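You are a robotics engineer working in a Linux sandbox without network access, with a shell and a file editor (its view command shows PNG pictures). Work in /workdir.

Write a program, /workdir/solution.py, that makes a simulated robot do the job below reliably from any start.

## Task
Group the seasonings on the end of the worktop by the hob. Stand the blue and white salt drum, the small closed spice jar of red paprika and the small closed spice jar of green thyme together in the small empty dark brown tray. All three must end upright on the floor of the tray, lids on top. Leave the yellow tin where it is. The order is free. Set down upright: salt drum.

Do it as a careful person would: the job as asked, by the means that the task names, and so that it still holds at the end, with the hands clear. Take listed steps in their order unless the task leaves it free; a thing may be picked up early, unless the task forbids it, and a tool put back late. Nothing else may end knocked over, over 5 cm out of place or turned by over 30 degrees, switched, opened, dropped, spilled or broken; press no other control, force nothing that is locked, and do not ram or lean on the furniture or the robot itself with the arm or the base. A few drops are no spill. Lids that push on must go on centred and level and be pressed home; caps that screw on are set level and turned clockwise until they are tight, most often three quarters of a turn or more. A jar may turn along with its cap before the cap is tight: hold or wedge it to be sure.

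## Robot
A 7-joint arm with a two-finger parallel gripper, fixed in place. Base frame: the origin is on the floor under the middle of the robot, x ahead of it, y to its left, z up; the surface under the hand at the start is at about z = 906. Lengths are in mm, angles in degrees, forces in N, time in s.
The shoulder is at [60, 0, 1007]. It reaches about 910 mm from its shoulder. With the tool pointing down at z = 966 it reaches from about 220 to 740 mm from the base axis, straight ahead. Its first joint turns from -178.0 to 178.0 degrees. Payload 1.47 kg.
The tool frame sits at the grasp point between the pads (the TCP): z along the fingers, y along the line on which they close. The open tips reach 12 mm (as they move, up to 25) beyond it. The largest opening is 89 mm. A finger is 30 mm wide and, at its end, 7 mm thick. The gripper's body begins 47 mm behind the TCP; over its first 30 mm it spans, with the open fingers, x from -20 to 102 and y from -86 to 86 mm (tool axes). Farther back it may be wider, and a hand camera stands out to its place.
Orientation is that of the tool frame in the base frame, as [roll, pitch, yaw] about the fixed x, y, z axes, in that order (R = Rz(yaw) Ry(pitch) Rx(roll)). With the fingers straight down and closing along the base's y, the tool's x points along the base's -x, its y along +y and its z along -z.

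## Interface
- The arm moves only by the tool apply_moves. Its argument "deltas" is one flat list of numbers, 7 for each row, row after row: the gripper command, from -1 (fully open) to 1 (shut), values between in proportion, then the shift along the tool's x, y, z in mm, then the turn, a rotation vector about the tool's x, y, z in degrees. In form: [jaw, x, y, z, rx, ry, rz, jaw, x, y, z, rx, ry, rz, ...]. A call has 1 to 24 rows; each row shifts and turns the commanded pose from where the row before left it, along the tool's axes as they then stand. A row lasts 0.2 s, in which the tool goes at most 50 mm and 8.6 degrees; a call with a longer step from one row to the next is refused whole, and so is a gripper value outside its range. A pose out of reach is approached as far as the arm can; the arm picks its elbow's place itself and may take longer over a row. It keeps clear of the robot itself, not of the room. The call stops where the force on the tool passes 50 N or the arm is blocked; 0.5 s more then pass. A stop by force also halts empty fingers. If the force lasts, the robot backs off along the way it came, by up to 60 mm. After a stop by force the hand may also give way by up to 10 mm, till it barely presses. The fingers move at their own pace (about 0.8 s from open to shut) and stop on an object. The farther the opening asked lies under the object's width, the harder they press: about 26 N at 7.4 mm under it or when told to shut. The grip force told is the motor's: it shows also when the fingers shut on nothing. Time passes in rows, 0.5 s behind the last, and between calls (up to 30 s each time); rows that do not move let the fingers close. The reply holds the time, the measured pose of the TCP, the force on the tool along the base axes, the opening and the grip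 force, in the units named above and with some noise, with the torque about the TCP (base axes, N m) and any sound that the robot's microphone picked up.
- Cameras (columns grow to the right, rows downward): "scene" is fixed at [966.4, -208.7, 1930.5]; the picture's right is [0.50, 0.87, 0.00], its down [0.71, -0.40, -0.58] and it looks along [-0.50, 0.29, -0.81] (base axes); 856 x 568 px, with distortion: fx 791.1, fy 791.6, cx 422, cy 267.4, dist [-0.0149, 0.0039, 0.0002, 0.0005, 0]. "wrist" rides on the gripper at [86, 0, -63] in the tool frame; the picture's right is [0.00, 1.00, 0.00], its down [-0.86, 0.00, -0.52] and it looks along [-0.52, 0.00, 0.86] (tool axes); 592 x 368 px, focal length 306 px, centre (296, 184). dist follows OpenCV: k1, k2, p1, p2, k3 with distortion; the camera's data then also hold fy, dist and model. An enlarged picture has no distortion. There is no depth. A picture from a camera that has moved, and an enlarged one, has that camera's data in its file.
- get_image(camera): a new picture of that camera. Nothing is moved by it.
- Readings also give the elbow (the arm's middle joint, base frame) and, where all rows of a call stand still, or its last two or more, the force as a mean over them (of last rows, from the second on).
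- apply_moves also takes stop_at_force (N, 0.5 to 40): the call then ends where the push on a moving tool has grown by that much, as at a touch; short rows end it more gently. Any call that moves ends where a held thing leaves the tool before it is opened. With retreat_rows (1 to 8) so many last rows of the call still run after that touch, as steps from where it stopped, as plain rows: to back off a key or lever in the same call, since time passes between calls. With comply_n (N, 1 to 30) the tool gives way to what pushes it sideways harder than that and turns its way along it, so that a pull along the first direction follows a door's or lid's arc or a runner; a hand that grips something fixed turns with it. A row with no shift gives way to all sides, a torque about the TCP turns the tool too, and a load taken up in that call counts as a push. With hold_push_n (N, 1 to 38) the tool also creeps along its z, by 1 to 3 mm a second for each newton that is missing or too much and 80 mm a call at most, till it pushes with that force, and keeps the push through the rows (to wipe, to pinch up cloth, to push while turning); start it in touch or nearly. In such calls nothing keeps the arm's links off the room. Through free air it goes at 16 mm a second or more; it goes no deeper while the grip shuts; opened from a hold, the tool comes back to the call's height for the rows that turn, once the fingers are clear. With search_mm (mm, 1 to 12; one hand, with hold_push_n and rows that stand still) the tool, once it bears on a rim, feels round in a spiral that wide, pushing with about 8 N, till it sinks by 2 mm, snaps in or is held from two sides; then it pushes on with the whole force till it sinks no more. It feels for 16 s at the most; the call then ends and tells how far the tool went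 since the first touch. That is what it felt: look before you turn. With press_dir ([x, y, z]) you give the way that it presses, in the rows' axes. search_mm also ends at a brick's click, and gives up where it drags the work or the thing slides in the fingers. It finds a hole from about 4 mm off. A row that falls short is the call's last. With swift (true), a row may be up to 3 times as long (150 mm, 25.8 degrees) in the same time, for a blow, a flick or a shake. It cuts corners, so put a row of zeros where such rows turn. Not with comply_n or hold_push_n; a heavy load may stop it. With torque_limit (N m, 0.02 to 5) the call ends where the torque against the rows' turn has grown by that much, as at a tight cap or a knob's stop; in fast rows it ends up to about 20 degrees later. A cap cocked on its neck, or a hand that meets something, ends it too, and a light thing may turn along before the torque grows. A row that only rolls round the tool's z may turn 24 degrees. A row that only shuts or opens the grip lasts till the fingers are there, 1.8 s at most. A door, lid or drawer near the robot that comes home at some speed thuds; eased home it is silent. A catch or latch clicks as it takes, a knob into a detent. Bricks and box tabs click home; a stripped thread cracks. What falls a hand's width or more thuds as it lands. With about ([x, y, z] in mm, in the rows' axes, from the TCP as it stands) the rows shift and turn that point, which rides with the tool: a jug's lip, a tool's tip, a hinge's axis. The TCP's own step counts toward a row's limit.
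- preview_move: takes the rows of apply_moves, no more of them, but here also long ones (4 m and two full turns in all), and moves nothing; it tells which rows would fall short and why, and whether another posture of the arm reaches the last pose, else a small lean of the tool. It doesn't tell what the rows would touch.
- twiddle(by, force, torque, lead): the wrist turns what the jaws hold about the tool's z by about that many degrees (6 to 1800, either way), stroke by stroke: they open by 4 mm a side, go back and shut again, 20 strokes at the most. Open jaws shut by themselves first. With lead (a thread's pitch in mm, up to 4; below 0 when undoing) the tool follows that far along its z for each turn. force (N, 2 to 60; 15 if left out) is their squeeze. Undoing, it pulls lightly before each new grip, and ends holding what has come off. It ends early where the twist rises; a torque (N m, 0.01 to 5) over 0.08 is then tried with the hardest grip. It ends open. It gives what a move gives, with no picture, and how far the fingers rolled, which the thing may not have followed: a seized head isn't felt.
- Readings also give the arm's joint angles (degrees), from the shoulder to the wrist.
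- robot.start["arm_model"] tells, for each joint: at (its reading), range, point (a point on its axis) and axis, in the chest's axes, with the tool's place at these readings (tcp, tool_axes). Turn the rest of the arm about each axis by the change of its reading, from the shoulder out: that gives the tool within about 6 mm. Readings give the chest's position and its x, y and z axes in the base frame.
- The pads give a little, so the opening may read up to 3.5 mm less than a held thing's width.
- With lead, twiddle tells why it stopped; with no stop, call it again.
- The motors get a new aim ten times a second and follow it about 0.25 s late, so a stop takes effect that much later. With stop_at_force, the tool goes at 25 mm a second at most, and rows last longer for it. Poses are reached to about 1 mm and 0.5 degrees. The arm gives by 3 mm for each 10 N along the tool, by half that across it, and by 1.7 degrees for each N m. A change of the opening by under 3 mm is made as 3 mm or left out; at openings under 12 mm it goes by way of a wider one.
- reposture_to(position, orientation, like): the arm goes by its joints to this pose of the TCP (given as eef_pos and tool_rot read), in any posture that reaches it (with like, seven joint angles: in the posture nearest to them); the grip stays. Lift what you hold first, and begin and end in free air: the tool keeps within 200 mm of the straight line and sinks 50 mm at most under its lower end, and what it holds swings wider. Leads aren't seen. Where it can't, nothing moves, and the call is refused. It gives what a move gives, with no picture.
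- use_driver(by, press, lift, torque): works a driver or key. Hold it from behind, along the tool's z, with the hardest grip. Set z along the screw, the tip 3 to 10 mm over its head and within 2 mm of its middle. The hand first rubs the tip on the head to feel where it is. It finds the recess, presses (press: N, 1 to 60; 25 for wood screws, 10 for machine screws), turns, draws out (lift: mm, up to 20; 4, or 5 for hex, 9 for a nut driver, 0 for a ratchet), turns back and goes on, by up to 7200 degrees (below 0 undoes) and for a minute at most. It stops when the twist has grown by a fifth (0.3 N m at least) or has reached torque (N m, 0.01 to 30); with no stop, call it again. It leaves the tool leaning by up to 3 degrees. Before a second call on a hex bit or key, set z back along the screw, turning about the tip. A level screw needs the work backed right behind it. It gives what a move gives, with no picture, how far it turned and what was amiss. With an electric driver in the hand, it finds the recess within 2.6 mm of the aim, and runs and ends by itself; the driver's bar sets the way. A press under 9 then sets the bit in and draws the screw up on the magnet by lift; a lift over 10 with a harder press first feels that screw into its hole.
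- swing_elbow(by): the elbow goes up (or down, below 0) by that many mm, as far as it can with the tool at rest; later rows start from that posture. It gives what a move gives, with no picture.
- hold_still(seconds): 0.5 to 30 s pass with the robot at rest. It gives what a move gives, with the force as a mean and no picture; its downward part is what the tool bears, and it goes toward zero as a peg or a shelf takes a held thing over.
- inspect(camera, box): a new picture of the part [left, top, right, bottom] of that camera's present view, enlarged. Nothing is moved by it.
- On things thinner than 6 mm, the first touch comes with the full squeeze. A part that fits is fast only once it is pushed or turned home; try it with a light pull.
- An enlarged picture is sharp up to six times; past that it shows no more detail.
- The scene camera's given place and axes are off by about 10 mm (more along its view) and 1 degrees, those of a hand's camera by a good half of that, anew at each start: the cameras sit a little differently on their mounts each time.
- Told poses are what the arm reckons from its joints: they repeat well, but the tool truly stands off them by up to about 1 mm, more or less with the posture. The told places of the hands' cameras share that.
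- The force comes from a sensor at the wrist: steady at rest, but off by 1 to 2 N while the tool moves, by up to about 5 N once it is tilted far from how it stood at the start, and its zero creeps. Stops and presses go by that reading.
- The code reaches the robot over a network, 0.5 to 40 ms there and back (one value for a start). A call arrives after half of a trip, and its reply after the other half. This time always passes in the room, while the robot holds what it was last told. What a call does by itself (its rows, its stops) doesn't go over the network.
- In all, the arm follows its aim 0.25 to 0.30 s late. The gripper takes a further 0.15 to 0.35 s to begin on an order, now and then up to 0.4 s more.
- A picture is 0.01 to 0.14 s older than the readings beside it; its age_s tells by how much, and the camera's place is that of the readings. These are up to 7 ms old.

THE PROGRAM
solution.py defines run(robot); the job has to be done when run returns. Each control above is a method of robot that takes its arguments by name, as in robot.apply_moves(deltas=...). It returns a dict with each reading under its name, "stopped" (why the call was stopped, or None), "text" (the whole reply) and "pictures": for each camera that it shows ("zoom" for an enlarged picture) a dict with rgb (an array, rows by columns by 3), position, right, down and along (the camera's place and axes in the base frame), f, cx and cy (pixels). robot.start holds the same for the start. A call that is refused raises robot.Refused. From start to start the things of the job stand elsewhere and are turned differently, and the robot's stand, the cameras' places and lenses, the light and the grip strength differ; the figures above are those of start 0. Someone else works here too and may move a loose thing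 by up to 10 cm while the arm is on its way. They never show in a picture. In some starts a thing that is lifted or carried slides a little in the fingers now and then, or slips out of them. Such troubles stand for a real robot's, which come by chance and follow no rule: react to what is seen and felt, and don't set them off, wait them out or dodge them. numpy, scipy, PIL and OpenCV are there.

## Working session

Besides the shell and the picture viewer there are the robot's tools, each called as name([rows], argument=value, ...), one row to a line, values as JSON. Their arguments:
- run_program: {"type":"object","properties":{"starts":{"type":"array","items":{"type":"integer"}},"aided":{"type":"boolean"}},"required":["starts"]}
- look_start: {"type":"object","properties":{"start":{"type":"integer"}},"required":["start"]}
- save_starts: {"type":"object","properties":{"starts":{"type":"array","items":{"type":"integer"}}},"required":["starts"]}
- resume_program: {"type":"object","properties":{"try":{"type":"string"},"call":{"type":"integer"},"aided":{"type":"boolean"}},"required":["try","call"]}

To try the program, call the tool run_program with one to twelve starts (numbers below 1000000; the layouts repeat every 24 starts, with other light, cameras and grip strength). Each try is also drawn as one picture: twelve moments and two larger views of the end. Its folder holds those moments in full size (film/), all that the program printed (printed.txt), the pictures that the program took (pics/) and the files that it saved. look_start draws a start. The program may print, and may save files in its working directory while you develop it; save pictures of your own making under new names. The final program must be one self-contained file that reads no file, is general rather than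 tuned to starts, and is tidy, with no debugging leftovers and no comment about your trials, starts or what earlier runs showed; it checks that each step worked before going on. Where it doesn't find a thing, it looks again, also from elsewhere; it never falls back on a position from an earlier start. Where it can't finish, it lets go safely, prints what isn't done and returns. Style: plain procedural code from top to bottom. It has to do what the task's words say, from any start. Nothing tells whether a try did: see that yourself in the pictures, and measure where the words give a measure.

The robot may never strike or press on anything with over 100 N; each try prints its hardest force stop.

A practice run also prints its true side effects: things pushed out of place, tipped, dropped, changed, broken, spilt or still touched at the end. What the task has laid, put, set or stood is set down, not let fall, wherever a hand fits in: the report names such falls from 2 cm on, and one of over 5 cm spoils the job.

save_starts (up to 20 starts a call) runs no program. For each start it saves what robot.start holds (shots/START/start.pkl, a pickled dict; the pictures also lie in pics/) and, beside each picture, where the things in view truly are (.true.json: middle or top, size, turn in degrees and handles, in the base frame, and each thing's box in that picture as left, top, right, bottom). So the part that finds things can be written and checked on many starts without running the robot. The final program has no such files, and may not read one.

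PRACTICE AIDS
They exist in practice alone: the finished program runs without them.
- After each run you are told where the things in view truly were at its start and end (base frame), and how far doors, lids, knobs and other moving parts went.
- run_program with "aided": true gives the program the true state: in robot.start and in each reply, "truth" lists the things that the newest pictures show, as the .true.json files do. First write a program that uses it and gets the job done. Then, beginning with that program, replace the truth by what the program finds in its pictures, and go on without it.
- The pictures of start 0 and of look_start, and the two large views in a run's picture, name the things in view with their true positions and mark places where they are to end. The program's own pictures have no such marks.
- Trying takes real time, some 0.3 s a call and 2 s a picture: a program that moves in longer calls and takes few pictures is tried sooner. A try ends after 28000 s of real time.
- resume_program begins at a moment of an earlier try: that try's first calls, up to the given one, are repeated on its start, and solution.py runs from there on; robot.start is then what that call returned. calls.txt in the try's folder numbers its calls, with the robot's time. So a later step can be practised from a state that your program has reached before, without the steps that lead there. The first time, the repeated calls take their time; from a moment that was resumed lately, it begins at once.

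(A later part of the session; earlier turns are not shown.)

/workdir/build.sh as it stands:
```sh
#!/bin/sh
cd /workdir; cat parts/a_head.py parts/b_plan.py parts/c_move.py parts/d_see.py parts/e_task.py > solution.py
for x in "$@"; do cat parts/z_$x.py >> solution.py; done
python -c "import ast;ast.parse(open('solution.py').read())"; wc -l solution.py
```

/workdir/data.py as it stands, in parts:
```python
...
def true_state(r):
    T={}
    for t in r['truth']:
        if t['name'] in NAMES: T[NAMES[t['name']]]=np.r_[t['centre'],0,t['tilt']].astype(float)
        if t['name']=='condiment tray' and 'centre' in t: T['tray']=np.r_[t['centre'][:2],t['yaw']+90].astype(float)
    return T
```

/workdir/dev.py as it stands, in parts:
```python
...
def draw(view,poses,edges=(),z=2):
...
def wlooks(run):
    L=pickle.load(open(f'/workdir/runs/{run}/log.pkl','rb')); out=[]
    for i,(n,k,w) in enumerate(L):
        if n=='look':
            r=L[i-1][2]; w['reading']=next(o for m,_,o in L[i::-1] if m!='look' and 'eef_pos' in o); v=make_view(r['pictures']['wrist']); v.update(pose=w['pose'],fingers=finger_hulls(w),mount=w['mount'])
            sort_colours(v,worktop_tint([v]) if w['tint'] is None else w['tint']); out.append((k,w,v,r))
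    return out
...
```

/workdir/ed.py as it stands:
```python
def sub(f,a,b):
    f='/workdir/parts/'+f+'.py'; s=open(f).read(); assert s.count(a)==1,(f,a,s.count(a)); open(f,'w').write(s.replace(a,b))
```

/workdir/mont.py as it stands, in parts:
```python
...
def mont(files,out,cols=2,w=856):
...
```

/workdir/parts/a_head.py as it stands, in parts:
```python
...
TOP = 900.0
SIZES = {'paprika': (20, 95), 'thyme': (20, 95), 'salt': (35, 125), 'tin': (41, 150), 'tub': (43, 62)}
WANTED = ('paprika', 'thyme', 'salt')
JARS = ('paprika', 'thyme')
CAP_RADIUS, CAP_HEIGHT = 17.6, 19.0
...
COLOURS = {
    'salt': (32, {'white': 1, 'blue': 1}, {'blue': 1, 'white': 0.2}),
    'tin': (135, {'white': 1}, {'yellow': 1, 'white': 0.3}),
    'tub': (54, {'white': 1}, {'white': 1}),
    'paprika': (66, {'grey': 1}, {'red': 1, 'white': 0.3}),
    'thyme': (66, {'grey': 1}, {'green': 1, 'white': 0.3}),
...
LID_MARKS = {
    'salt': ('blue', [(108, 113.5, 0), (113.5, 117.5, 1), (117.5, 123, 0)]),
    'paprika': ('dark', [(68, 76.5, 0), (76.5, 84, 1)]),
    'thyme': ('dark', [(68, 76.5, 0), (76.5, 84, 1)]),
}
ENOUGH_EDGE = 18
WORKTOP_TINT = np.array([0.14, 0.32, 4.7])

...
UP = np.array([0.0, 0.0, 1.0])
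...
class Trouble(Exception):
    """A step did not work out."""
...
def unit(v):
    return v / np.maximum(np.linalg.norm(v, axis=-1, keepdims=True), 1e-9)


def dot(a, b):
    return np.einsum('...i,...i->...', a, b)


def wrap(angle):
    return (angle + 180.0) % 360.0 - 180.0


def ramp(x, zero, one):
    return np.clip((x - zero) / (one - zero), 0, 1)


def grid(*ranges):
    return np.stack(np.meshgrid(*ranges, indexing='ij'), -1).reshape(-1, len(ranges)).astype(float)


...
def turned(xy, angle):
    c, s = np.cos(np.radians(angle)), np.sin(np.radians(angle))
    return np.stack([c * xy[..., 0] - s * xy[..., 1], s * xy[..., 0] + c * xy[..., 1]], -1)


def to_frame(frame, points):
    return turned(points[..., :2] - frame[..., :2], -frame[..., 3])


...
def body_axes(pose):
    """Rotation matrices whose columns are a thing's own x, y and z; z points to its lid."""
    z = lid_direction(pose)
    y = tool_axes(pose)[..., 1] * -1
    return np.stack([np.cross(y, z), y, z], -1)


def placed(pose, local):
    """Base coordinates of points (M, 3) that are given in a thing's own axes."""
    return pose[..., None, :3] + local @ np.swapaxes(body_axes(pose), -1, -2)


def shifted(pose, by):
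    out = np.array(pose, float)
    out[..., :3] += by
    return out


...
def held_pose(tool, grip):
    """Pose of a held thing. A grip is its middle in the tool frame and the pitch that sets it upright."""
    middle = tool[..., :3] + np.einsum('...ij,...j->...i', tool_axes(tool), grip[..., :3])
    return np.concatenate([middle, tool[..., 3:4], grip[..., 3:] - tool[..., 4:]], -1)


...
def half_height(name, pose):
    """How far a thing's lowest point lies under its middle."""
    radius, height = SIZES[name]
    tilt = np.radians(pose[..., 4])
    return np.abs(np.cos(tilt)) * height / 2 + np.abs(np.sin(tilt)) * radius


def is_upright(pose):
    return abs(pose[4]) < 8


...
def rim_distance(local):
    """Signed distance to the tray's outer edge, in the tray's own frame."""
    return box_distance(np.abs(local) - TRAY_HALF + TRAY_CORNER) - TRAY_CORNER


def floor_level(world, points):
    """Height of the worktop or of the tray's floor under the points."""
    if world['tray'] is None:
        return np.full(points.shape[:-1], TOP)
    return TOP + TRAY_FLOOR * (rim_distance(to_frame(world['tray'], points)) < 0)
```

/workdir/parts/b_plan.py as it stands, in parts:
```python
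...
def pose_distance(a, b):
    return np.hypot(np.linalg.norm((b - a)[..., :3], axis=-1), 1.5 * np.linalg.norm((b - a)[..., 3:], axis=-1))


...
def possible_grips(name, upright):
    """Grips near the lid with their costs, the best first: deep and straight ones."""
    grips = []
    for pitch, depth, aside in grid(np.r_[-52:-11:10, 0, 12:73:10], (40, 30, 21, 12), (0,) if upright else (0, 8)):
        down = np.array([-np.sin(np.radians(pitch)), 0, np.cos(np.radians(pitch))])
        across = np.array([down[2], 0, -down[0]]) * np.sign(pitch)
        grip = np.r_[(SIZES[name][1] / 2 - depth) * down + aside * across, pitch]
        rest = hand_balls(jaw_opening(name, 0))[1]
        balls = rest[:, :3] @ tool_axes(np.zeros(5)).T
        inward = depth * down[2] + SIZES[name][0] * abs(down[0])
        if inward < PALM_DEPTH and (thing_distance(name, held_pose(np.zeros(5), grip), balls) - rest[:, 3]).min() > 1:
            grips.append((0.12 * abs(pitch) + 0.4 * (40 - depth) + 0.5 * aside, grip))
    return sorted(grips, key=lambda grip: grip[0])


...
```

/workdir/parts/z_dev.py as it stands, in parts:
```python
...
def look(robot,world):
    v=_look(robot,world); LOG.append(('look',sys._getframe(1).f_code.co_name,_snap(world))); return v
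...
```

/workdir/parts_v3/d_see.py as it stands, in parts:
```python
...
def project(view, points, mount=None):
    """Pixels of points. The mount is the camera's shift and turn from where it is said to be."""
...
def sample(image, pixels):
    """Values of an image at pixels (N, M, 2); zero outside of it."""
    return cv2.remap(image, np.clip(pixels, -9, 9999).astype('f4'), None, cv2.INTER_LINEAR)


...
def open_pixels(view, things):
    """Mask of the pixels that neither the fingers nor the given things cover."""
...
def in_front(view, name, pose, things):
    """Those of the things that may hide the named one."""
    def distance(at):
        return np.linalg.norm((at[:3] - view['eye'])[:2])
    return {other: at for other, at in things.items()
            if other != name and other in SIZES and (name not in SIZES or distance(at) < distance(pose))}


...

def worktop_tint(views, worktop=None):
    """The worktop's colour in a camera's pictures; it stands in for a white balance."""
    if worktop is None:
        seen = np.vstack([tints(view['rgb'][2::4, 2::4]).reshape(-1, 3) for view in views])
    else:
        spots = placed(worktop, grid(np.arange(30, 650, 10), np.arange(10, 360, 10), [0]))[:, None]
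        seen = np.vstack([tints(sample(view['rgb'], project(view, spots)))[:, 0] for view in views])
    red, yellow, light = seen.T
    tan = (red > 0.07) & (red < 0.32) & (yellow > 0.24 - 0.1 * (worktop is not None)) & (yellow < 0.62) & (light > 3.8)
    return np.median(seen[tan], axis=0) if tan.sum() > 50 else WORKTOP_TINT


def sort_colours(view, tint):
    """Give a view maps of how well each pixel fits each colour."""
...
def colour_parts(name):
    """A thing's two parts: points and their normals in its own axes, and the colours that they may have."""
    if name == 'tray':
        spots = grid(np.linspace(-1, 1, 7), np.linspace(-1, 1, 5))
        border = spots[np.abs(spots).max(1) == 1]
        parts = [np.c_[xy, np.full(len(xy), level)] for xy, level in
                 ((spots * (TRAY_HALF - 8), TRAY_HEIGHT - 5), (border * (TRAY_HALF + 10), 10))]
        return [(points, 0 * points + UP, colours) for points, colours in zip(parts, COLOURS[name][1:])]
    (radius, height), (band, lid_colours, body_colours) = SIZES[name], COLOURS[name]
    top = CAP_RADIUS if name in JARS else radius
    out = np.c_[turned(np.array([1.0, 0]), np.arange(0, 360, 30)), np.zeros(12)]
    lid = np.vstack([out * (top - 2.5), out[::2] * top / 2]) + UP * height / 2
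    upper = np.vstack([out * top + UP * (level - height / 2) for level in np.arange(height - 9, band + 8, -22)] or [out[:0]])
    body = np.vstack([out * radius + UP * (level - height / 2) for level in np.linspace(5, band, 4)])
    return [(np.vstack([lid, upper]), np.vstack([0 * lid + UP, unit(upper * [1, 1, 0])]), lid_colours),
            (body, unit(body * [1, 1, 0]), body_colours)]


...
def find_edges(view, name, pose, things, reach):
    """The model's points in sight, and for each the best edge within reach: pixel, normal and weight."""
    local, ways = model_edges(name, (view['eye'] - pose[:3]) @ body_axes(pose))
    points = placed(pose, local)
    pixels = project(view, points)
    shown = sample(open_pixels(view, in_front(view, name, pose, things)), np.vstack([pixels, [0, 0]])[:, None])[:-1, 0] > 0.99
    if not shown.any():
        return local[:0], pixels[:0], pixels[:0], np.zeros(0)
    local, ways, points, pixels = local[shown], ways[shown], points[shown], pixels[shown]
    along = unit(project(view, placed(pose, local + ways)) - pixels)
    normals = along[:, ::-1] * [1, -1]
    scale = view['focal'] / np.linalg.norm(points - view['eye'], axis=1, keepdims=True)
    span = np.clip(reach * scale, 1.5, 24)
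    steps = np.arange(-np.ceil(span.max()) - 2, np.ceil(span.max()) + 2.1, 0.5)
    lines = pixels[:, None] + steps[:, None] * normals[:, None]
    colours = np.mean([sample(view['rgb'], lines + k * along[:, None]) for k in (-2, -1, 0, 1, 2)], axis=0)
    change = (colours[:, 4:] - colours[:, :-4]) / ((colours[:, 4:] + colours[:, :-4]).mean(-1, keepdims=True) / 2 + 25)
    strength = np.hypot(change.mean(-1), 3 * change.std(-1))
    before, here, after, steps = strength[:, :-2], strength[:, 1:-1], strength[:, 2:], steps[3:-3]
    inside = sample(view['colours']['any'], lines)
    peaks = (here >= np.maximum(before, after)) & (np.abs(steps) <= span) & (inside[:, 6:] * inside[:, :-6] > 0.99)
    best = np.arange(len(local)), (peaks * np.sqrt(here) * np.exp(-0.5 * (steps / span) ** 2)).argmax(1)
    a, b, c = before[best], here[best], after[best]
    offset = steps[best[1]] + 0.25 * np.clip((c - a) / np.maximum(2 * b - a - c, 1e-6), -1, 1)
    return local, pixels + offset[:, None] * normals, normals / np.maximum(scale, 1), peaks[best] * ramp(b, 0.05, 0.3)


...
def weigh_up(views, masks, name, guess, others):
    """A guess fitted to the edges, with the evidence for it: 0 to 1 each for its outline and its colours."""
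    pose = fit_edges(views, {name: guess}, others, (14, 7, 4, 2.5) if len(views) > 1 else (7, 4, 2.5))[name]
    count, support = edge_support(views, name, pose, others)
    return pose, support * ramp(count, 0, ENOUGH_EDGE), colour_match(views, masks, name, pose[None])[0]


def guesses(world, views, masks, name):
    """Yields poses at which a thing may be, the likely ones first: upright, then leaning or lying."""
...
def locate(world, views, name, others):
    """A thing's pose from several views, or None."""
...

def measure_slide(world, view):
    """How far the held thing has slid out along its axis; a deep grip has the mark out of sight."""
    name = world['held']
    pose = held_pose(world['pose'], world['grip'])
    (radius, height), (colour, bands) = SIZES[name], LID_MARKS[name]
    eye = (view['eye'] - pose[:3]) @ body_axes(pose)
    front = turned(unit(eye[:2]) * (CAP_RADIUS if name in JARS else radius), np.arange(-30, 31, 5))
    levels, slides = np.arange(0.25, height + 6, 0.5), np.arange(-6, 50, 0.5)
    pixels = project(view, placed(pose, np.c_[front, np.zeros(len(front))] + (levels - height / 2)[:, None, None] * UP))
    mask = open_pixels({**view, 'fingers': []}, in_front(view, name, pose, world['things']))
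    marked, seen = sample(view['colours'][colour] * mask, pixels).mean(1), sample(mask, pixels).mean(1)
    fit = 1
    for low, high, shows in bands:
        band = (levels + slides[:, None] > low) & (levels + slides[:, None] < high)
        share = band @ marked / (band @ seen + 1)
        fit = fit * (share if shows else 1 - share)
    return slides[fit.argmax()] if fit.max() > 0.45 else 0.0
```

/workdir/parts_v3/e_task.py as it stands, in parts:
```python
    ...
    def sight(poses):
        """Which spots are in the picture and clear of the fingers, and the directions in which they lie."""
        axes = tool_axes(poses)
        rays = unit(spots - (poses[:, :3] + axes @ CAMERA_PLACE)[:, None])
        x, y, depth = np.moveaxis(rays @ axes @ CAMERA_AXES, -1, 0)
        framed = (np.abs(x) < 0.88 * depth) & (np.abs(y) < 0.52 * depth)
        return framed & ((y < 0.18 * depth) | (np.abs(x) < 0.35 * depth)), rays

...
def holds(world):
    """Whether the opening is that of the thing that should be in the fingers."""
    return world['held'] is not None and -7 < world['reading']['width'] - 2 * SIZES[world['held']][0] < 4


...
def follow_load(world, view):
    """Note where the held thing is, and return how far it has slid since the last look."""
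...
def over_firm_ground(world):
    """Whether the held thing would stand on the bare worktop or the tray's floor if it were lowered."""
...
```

```bash
cd /workdir && python - <<'EOF'
from ed import sub
s=open('parts/d_see.py').read()
s=s[:s.index('def measure_slide')]+'''# ---------------------------------------------------------------- watching the held thing

def mark_match(view, name, pose, things):
    """For each of the slides, how well the bands under the lid show where they should."""
    height, (colour, bands) = SIZES[name][1], LID_MARKS[name]
    eye = (view['eye'] - pose[:3]) @ body_axes(pose)
    front = turned(unit(eye[:2]) * lid_radius(name), np.arange(-30, 31, 5))
    levels = np.arange(0.25, height + 6, 0.5)
    pixels = project(view, placed(pose, np.c_[front, np.zeros(len(front))] + (levels - height / 2)[:, None, None] * UP))
    mask = open_pixels({**view, 'fingers': []}, things)
    marked, seen = sample(view['colours'][colour] * mask, pixels).mean(1), sample(mask, pixels).mean(1)
    match = 1
    for low, high, shows in bands:
        band = (levels + SLIDES[:, None] > low) & (levels + SLIDES[:, None] < high)
        share = band @ marked / (band @ seen + 1)
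        match = match * (share if shows else 1 - share)
    return match


def rim_match(view, name, pose, things):
    """For each of the slides, how well the lid's far rim lies on an edge; it shows after a long slide."""
    slide, x, y = grid(SLIDES, np.arange(-3, 4), np.arange(-2, 3)).T
    centres = np.c_[x, y, SIZES[name][1] / 2 - slide][:, None]
    out = np.c_[turned(np.array([1.0, 0]), np.linspace(100, 260, 22)), np.zeros(22)]
    image = np.dstack([cv2.GaussianBlur(view['rgb'], (0, 0), 0.8), open_pixels(view, things)])
    inner, outer = (sample(image, project(view, placed(pose, centres + out * (lid_radius(name) + step))))
                    for step in (-0.8, 0.8))
    seen = inner[..., 3] * outer[..., 3]
    match = dot(ramp(contrast(inner[..., :3], outer[..., :3]), 0.05, 0.25), seen) / (seen.sum(1) + 3)
    return match.reshape(len(SLIDES), -1).max(1) * (SLIDES > 16)


def measure_slide(world, view):
    """How far the held thing has slid out along its axis; a deep grip has the lid out of sight."""
    name = world['held']
    pose = held_pose(world['pose'], world['grip'])
    things = in_front(view, name, pose, world['things'])
    match = mark_match(view, name, pose, things)
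    if match.max() < 0.45 and world['grip'][3] >= 0:
        match = rim_match(view, name, pose, things)
    return SLIDES[match.argmax()] if match.max() >= 0.45 else 0.0


'''
open('parts/d_see.py','w').write(s)
sub('d_see','''    change = (colours[:, 4:] - colours[:, :-4]) / ((colours[:, 4:] + colours[:, :-4]).mean(-1, keepdims=True) / 2 + 25)
    strength = np.hypot(change.mean(-1), 3 * change.std(-1))
''','''    strength = contrast(colours[:, 4:], colours[:, :-4])
''')
sub('d_see','''def worktop_tint(''','''def contrast(a, b):
    """How much two colours differ, in brightness and above all in hue."""
    change = (a - b) / ((a + b).mean(-1, keepdims=True) / 2 + 25)
    return np.hypot(change.mean(-1), 3 * change.std(-1))


def worktop_tint(''')
sub('d_see',"    top = CAP_RADIUS if name in JARS else radius\n","    top = lid_radius(name)\n")
sub('a_head','''def is_upright(pose):''','''def lid_radius(name):
    return CAP_RADIUS if name in JARS else SIZES[name][0]


def is_upright(pose):''')
sub('a_head',"ENOUGH_EDGE = 18\n","SLIDES = np.arange(-6, 50, 0.5)\nENOUGH_EDGE = 18\n")
sub('b_plan','''    """Grips near the lid with their costs, the best first: deep and straight ones."""''','''    """Grips near the lid with their costs, the best first: deep, straight, and with the thing's side in sight."""''')
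sub('b_plan',"grips.append((0.12 * abs(pitch) + 0.4 * (40 - depth) + 0.5 * aside, grip))","""unseen = pitch > (35 if name in JARS else 15)
            grips.append((0.12 * abs(pitch) + 0.4 * (40 - depth) + 0.5 * aside + 5 * unseen, grip))""")
EOF
cat > t25.py <<'EOF'
from dev import *
H=pickle.load(open('tmp/held2.pkl','rb'))+pickle.load(open('tmp/held.pkl','rb'))
t=time.time()
for run,i,n,w,v,e,T in H:
    if run=='009_start74' and i>40: continue
    sort_colours(v,w['tint']); m=measure_slide(w,v); del v['colours']
    if abs(m-e[2])>6 and e[2]!=10: print(run[4:],f'{i:2d}',n[:4],f"{w['grip'][3]:3.0f}",f'{e[2]:3.0f} :{m:3.0f}')
print((time.time()-t)/len(H))
EOF
python t25.py | sort -k5,5n -k3,3 -k4,4n -s | paste - - - -
cat > t26.py <<'EOF'
from dev import *
L=wlooks('008_start50'); V=[l[2] for l in L[49:53]]; w=L[52][1]
T={}
for l in L[49:53]: T.update(true_state(l[3]))
print(T['tray'],w['tray'])
found={}
for name in COLOURS:
    if name=='tray':
        masks=[open_pixels(v,found) for v in V]
        for g in guesses(w,V,masks,name):
            p,e,c=weigh_up(V,masks,name,g,found); print(g.round(),p.round(),round(e,2),round(c,2))
        p,e,c=weigh_up(V,masks,name,np.r_[T['tray'][:2],TOP,T['tray'][2],0],found); print('true',p.round(),round(e,2),round(c,2))
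    found[name]=locate(w,V,name,found)
mont([draw(v,found,z=1) for v in V],'tmp/a.png',2,592)
EOF
python t26.py
```

```text
start55 46 thym  22  -7 : -0	0.021495932239597126	start62 16 thym  22  13 :  0	start77 74 papr  42  19 :  0
start83 82 papr  42  19 :  4	start72 26 salt  22  19 :  0	start74 26 salt  22  19 :  0	start77 26 salt  22  19 :  0
start80 26 salt  22  19 :  0	start83 26 salt  22  19 :  0	start72 18 salt  32  19 :  0	start74 18 salt  32  19 :  0
start77 18 salt  32  19 :  0	start80 18 salt  32  19 :  0	start83 18 salt  32  19 :  0	start54 10 salt  42  19 :  0
start74 10 salt  42  19 :  0	start77 10 salt  42  19 :  0	start80 10 salt  42  19 :  0	start83 10 salt  42  19 :  0
start80 66 thym  42  19 :  0	start83 83 papr  42  30 :  0	start74 27 salt  22  30 :  0	start83 27 salt  22  30 :  0
start74 19 salt  32  30 :  0	start83 19 salt  32  30 :  0	start54 11 salt  42  30 :  0	start83 11 salt  42  30 :  0
start80 67 thym  42  30 : 39	start50 48 salt  32  40 : 46	start55 33 thym  12  40 : 50	start55 35 thym  12  40 : 50
start55 36 thym  12  40 : 50	start55 45 thym  22  40 : 46	start50 45 salt  32  41 : 48	start50 46 salt  32  41 : 48
start55 31 thym  12  41 : 50	start55 32 thym  12  41 : 48	start55 34 thym  12  41 : 50	start62 15 thym  22  42 : 30
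start77 60 thym  32  42 : 32			
[472. -17. -43.] [517.14532412  37.4732748  900.          97.15556541   0.        ]
[517.  37. 900.  97.   0.] [515.  28. 900. 112.   0.] 0.06 0.61
[471.  10. 900.  47.   0.] [472.  13. 900.  46.   0.] 0.81 0.88
[494.  34. 900.  46.   0.] [486.  22. 900.  42.   0.] 0.38 0.8
[495.  -6. 900.  88.   0.] [485.  -7. 900.  93.   0.] 0.32 0.77
[453.  34. 900.  84.   0.] [458.  28. 900.  78.   0.] 0.18 0.76
[518.  16. 900. 117.   0.] [511.  23. 900. 134.   0.] 0.22 0.69
[475.  58. 900.  74.   0.] [493.  47. 900.  57.   0.] 0.13 0.75
[520. -34. 900. 166.   0.] [522. -36. 900. 163.   0.] 0.07 0.58
[706. 480. 900.  12.   0.] [700. 478. 900.  17.   0.] 0.05 0.57
[429.  59. 900. 106.   0.] [430.  55. 900. 107.   0.] 0.1 0.58
[510.  66. 900.  56.   0.] [512.  62. 900.  55.   0.] 0.07 0.61
[764. 119. 900. 118.   0.] [780. 118. 900. 114.   0.] 0.12 0.66
[681. 456. 900. 164.   0.] [668. 458. 900. 168.   0.] 0.06 0.59
true [473. -16. 900. -44.   0.] 0.99 0.9
```

View /workdir/tmp/a.png

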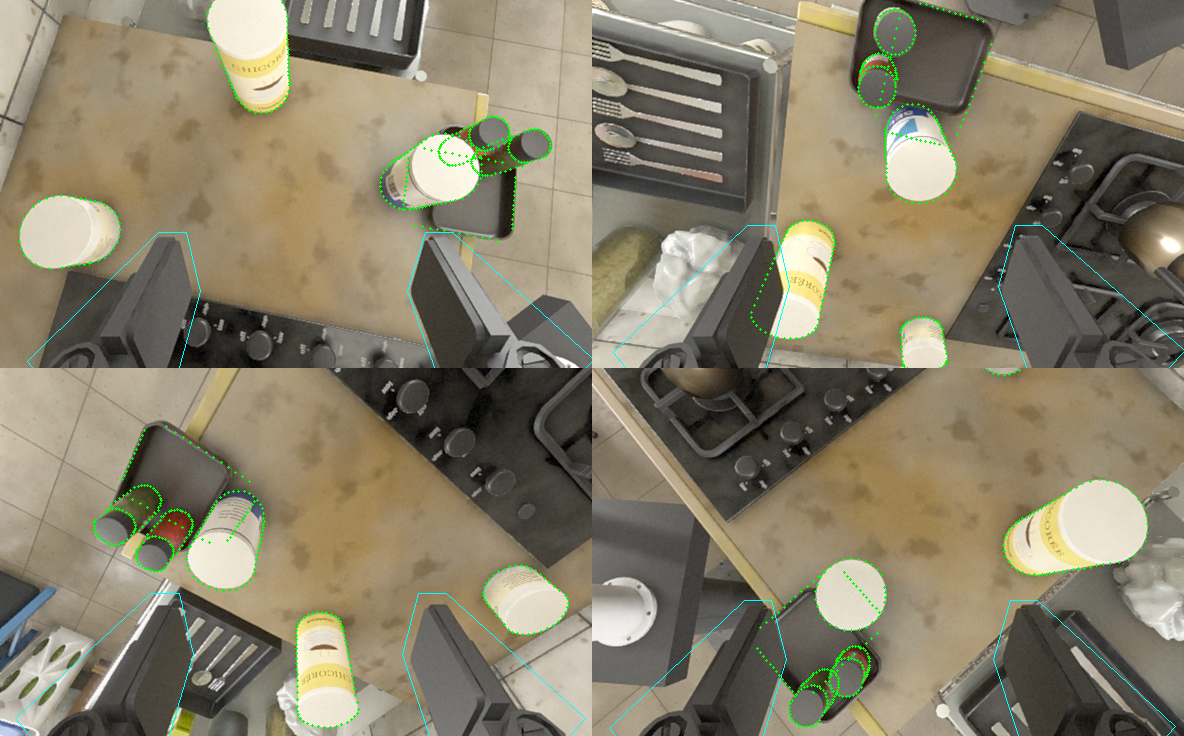

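```bash
cd /workdir && python - <<'EOF'
from ed import sub
sub('d_see',"""        match[np.linalg.norm((poses - pose)[:, :2], axis=1) < (22 if name in WANTED else 35)] = 0
        if name == 'tray':
""","""        close = np.linalg.norm((poses - pose)[:, :2], axis=1) < (22 if name in WANTED else 35)
        match[close & alike(name, poses, pose)] = 0
        if name == 'tray':
""")
sub('d_see','''def colour_peaks(''','''def alike(name, poses, pose):
    """Which of the poses are turned much like the given one; only the tray shows how it is turned."""
    return (np.abs(wrap(2 * (poses[:, 3] - pose[3]))) < 90) | (name != 'tray')


def colour_peaks(''')
sub('d_see',"""    edge = 45 if name == 'tray' else 0
    poses = grid(np.arange(edge, 660 - edge, step), np.arange(edge, 390 - 1.3 * edge, step), [TOP], headings, tilts)
""","""    front, back, hob = (20, 620, 335) if name == 'tray' else (0, 660, 390)
    poses = grid(np.arange(front, back, step), np.arange(front, hob, step), [TOP], headings, tilts)
""")
sub('d_see',"if len(finds) > 1 and edges > 0.7 and colours > 0.5:","if len(finds) > 1 and edges > (0.87 if name == 'tray' else 0.7) and colours > 0.5:")
sub('d_see',"poses = poses[np.linalg.norm((poses - known)[:, :2], axis=1) < 115]","poses = poses[(np.linalg.norm((poses - known)[:, :2], axis=1) < 115) & alike(name, poses, known)]")

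sub('e_task',"""    if not holds(world):
        raise Trouble(f'the fingers did not close on the {name}')
""","""    world['held width'] = world['reading']['width']
    if not holds(world):
        raise Trouble(f'the fingers did not close on the {name}')


def foot_height(world):
    \"\"\"How high the held thing's lowest point is over the worktop or the tray's floor.\"\"\"
    pose = held_pose(world['pose'], world['grip'])
    return pose[2] - half_height(world['held'], pose) - floor_level(world, pose)
""")
sub('e_task',"""    slide = measure_slide(world, view)
    if slide > 3:
""","""    slide = measure_slide(world, view)
    if world['held width'] - world['reading']['width'] > 2:     # the fingers have come to the narrower cap
        slide = max(slide, foot_height(world) - 5)
    slide = min(slide, foot_height(world))
    if slide > 3:
""")
sub('e_task','''def carry(robot, world, plan):''','''def count_stages(world, goal):
    """Into how many stages a carrying move is cut: short ones where a slipped load would meet the tray."""
    here, there = held_pose(np.array([world['pose'], goal]), world['grip'])
    free_way = rim_distance(to_frame(world['tray'], here)) - SIZES[world['held']][0]
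    return int(max(np.linalg.norm((there - here)[:2]) / np.clip(free_way + 20, 25, 130),
                   pose_distance(world['pose'], goal) / 130)) + 1


def carry(robot, world, plan):''')
sub('e_task',"stages = int(pose_distance(world['pose'], route[0]) / 130) + 1","stages = count_stages(world, route[0])")
sub('e_task',"for _ in range(25):","for _ in range(45):")
sub('e_task',"""        if height < -9:
            break
""","""        if height < -20:
            break
""")
sub('e_task',"""    for _ in range(6):
        levels""","""    for _ in range(8):
        levels""")
sub('e_task',"""    if over_firm_ground(world):
        place = shifted(world['pose'], (floor_level(world, pose) + half_height(name, pose) - pose[2]) * UP)
""","""    if foot_height(world) < 12 or over_firm_ground(world):
        place = shifted(world['pose'], -foot_height(world) * UP)
""")
sub('e_task',"""    follow_load(world, look(robot, world))
    pose = world['things'][name]
""","""    follow_load(world, look(robot, world))
""")
sub('e_task',"'held': None, 'grip': None,\n","'held': None, 'grip': None, 'held width': 0.0,\n")
EOF
python t26.py | tail -9; ./build.sh dev
```

```text
[491.   7. 900. 137.   0.] [486.  -2. 900. 137.   0.] 0.62 0.83
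[454.  18. 900.  92.   0.] [455.  13. 900.  75.   0.] 0.16 0.8
[456.  -0. 900. 133.   0.] [464.  -7. 900. 136.   0.] 0.47 0.78
[497.  17. 900.  89.   0.] [495.  17. 900.  95.   0.] 0.11 0.76
[494.  33. 900.  45.   0.] [487.  21. 900.  41.   0.] 0.37 0.8
[496. -16. 900.  48.   0.] [501. -14. 900.  48.   0.] 0.38 0.73
[478. -23. 900.  -1.   0.] [477. -16. 900.   1.   0.] 0.3 0.76
[438.  15. 900.  13.   0.] [447.   9. 900.   3.   0.] 0.17 0.75
true [473. -16. 900. -44.   0.] 0.99 0.9
1452 solution.py
```

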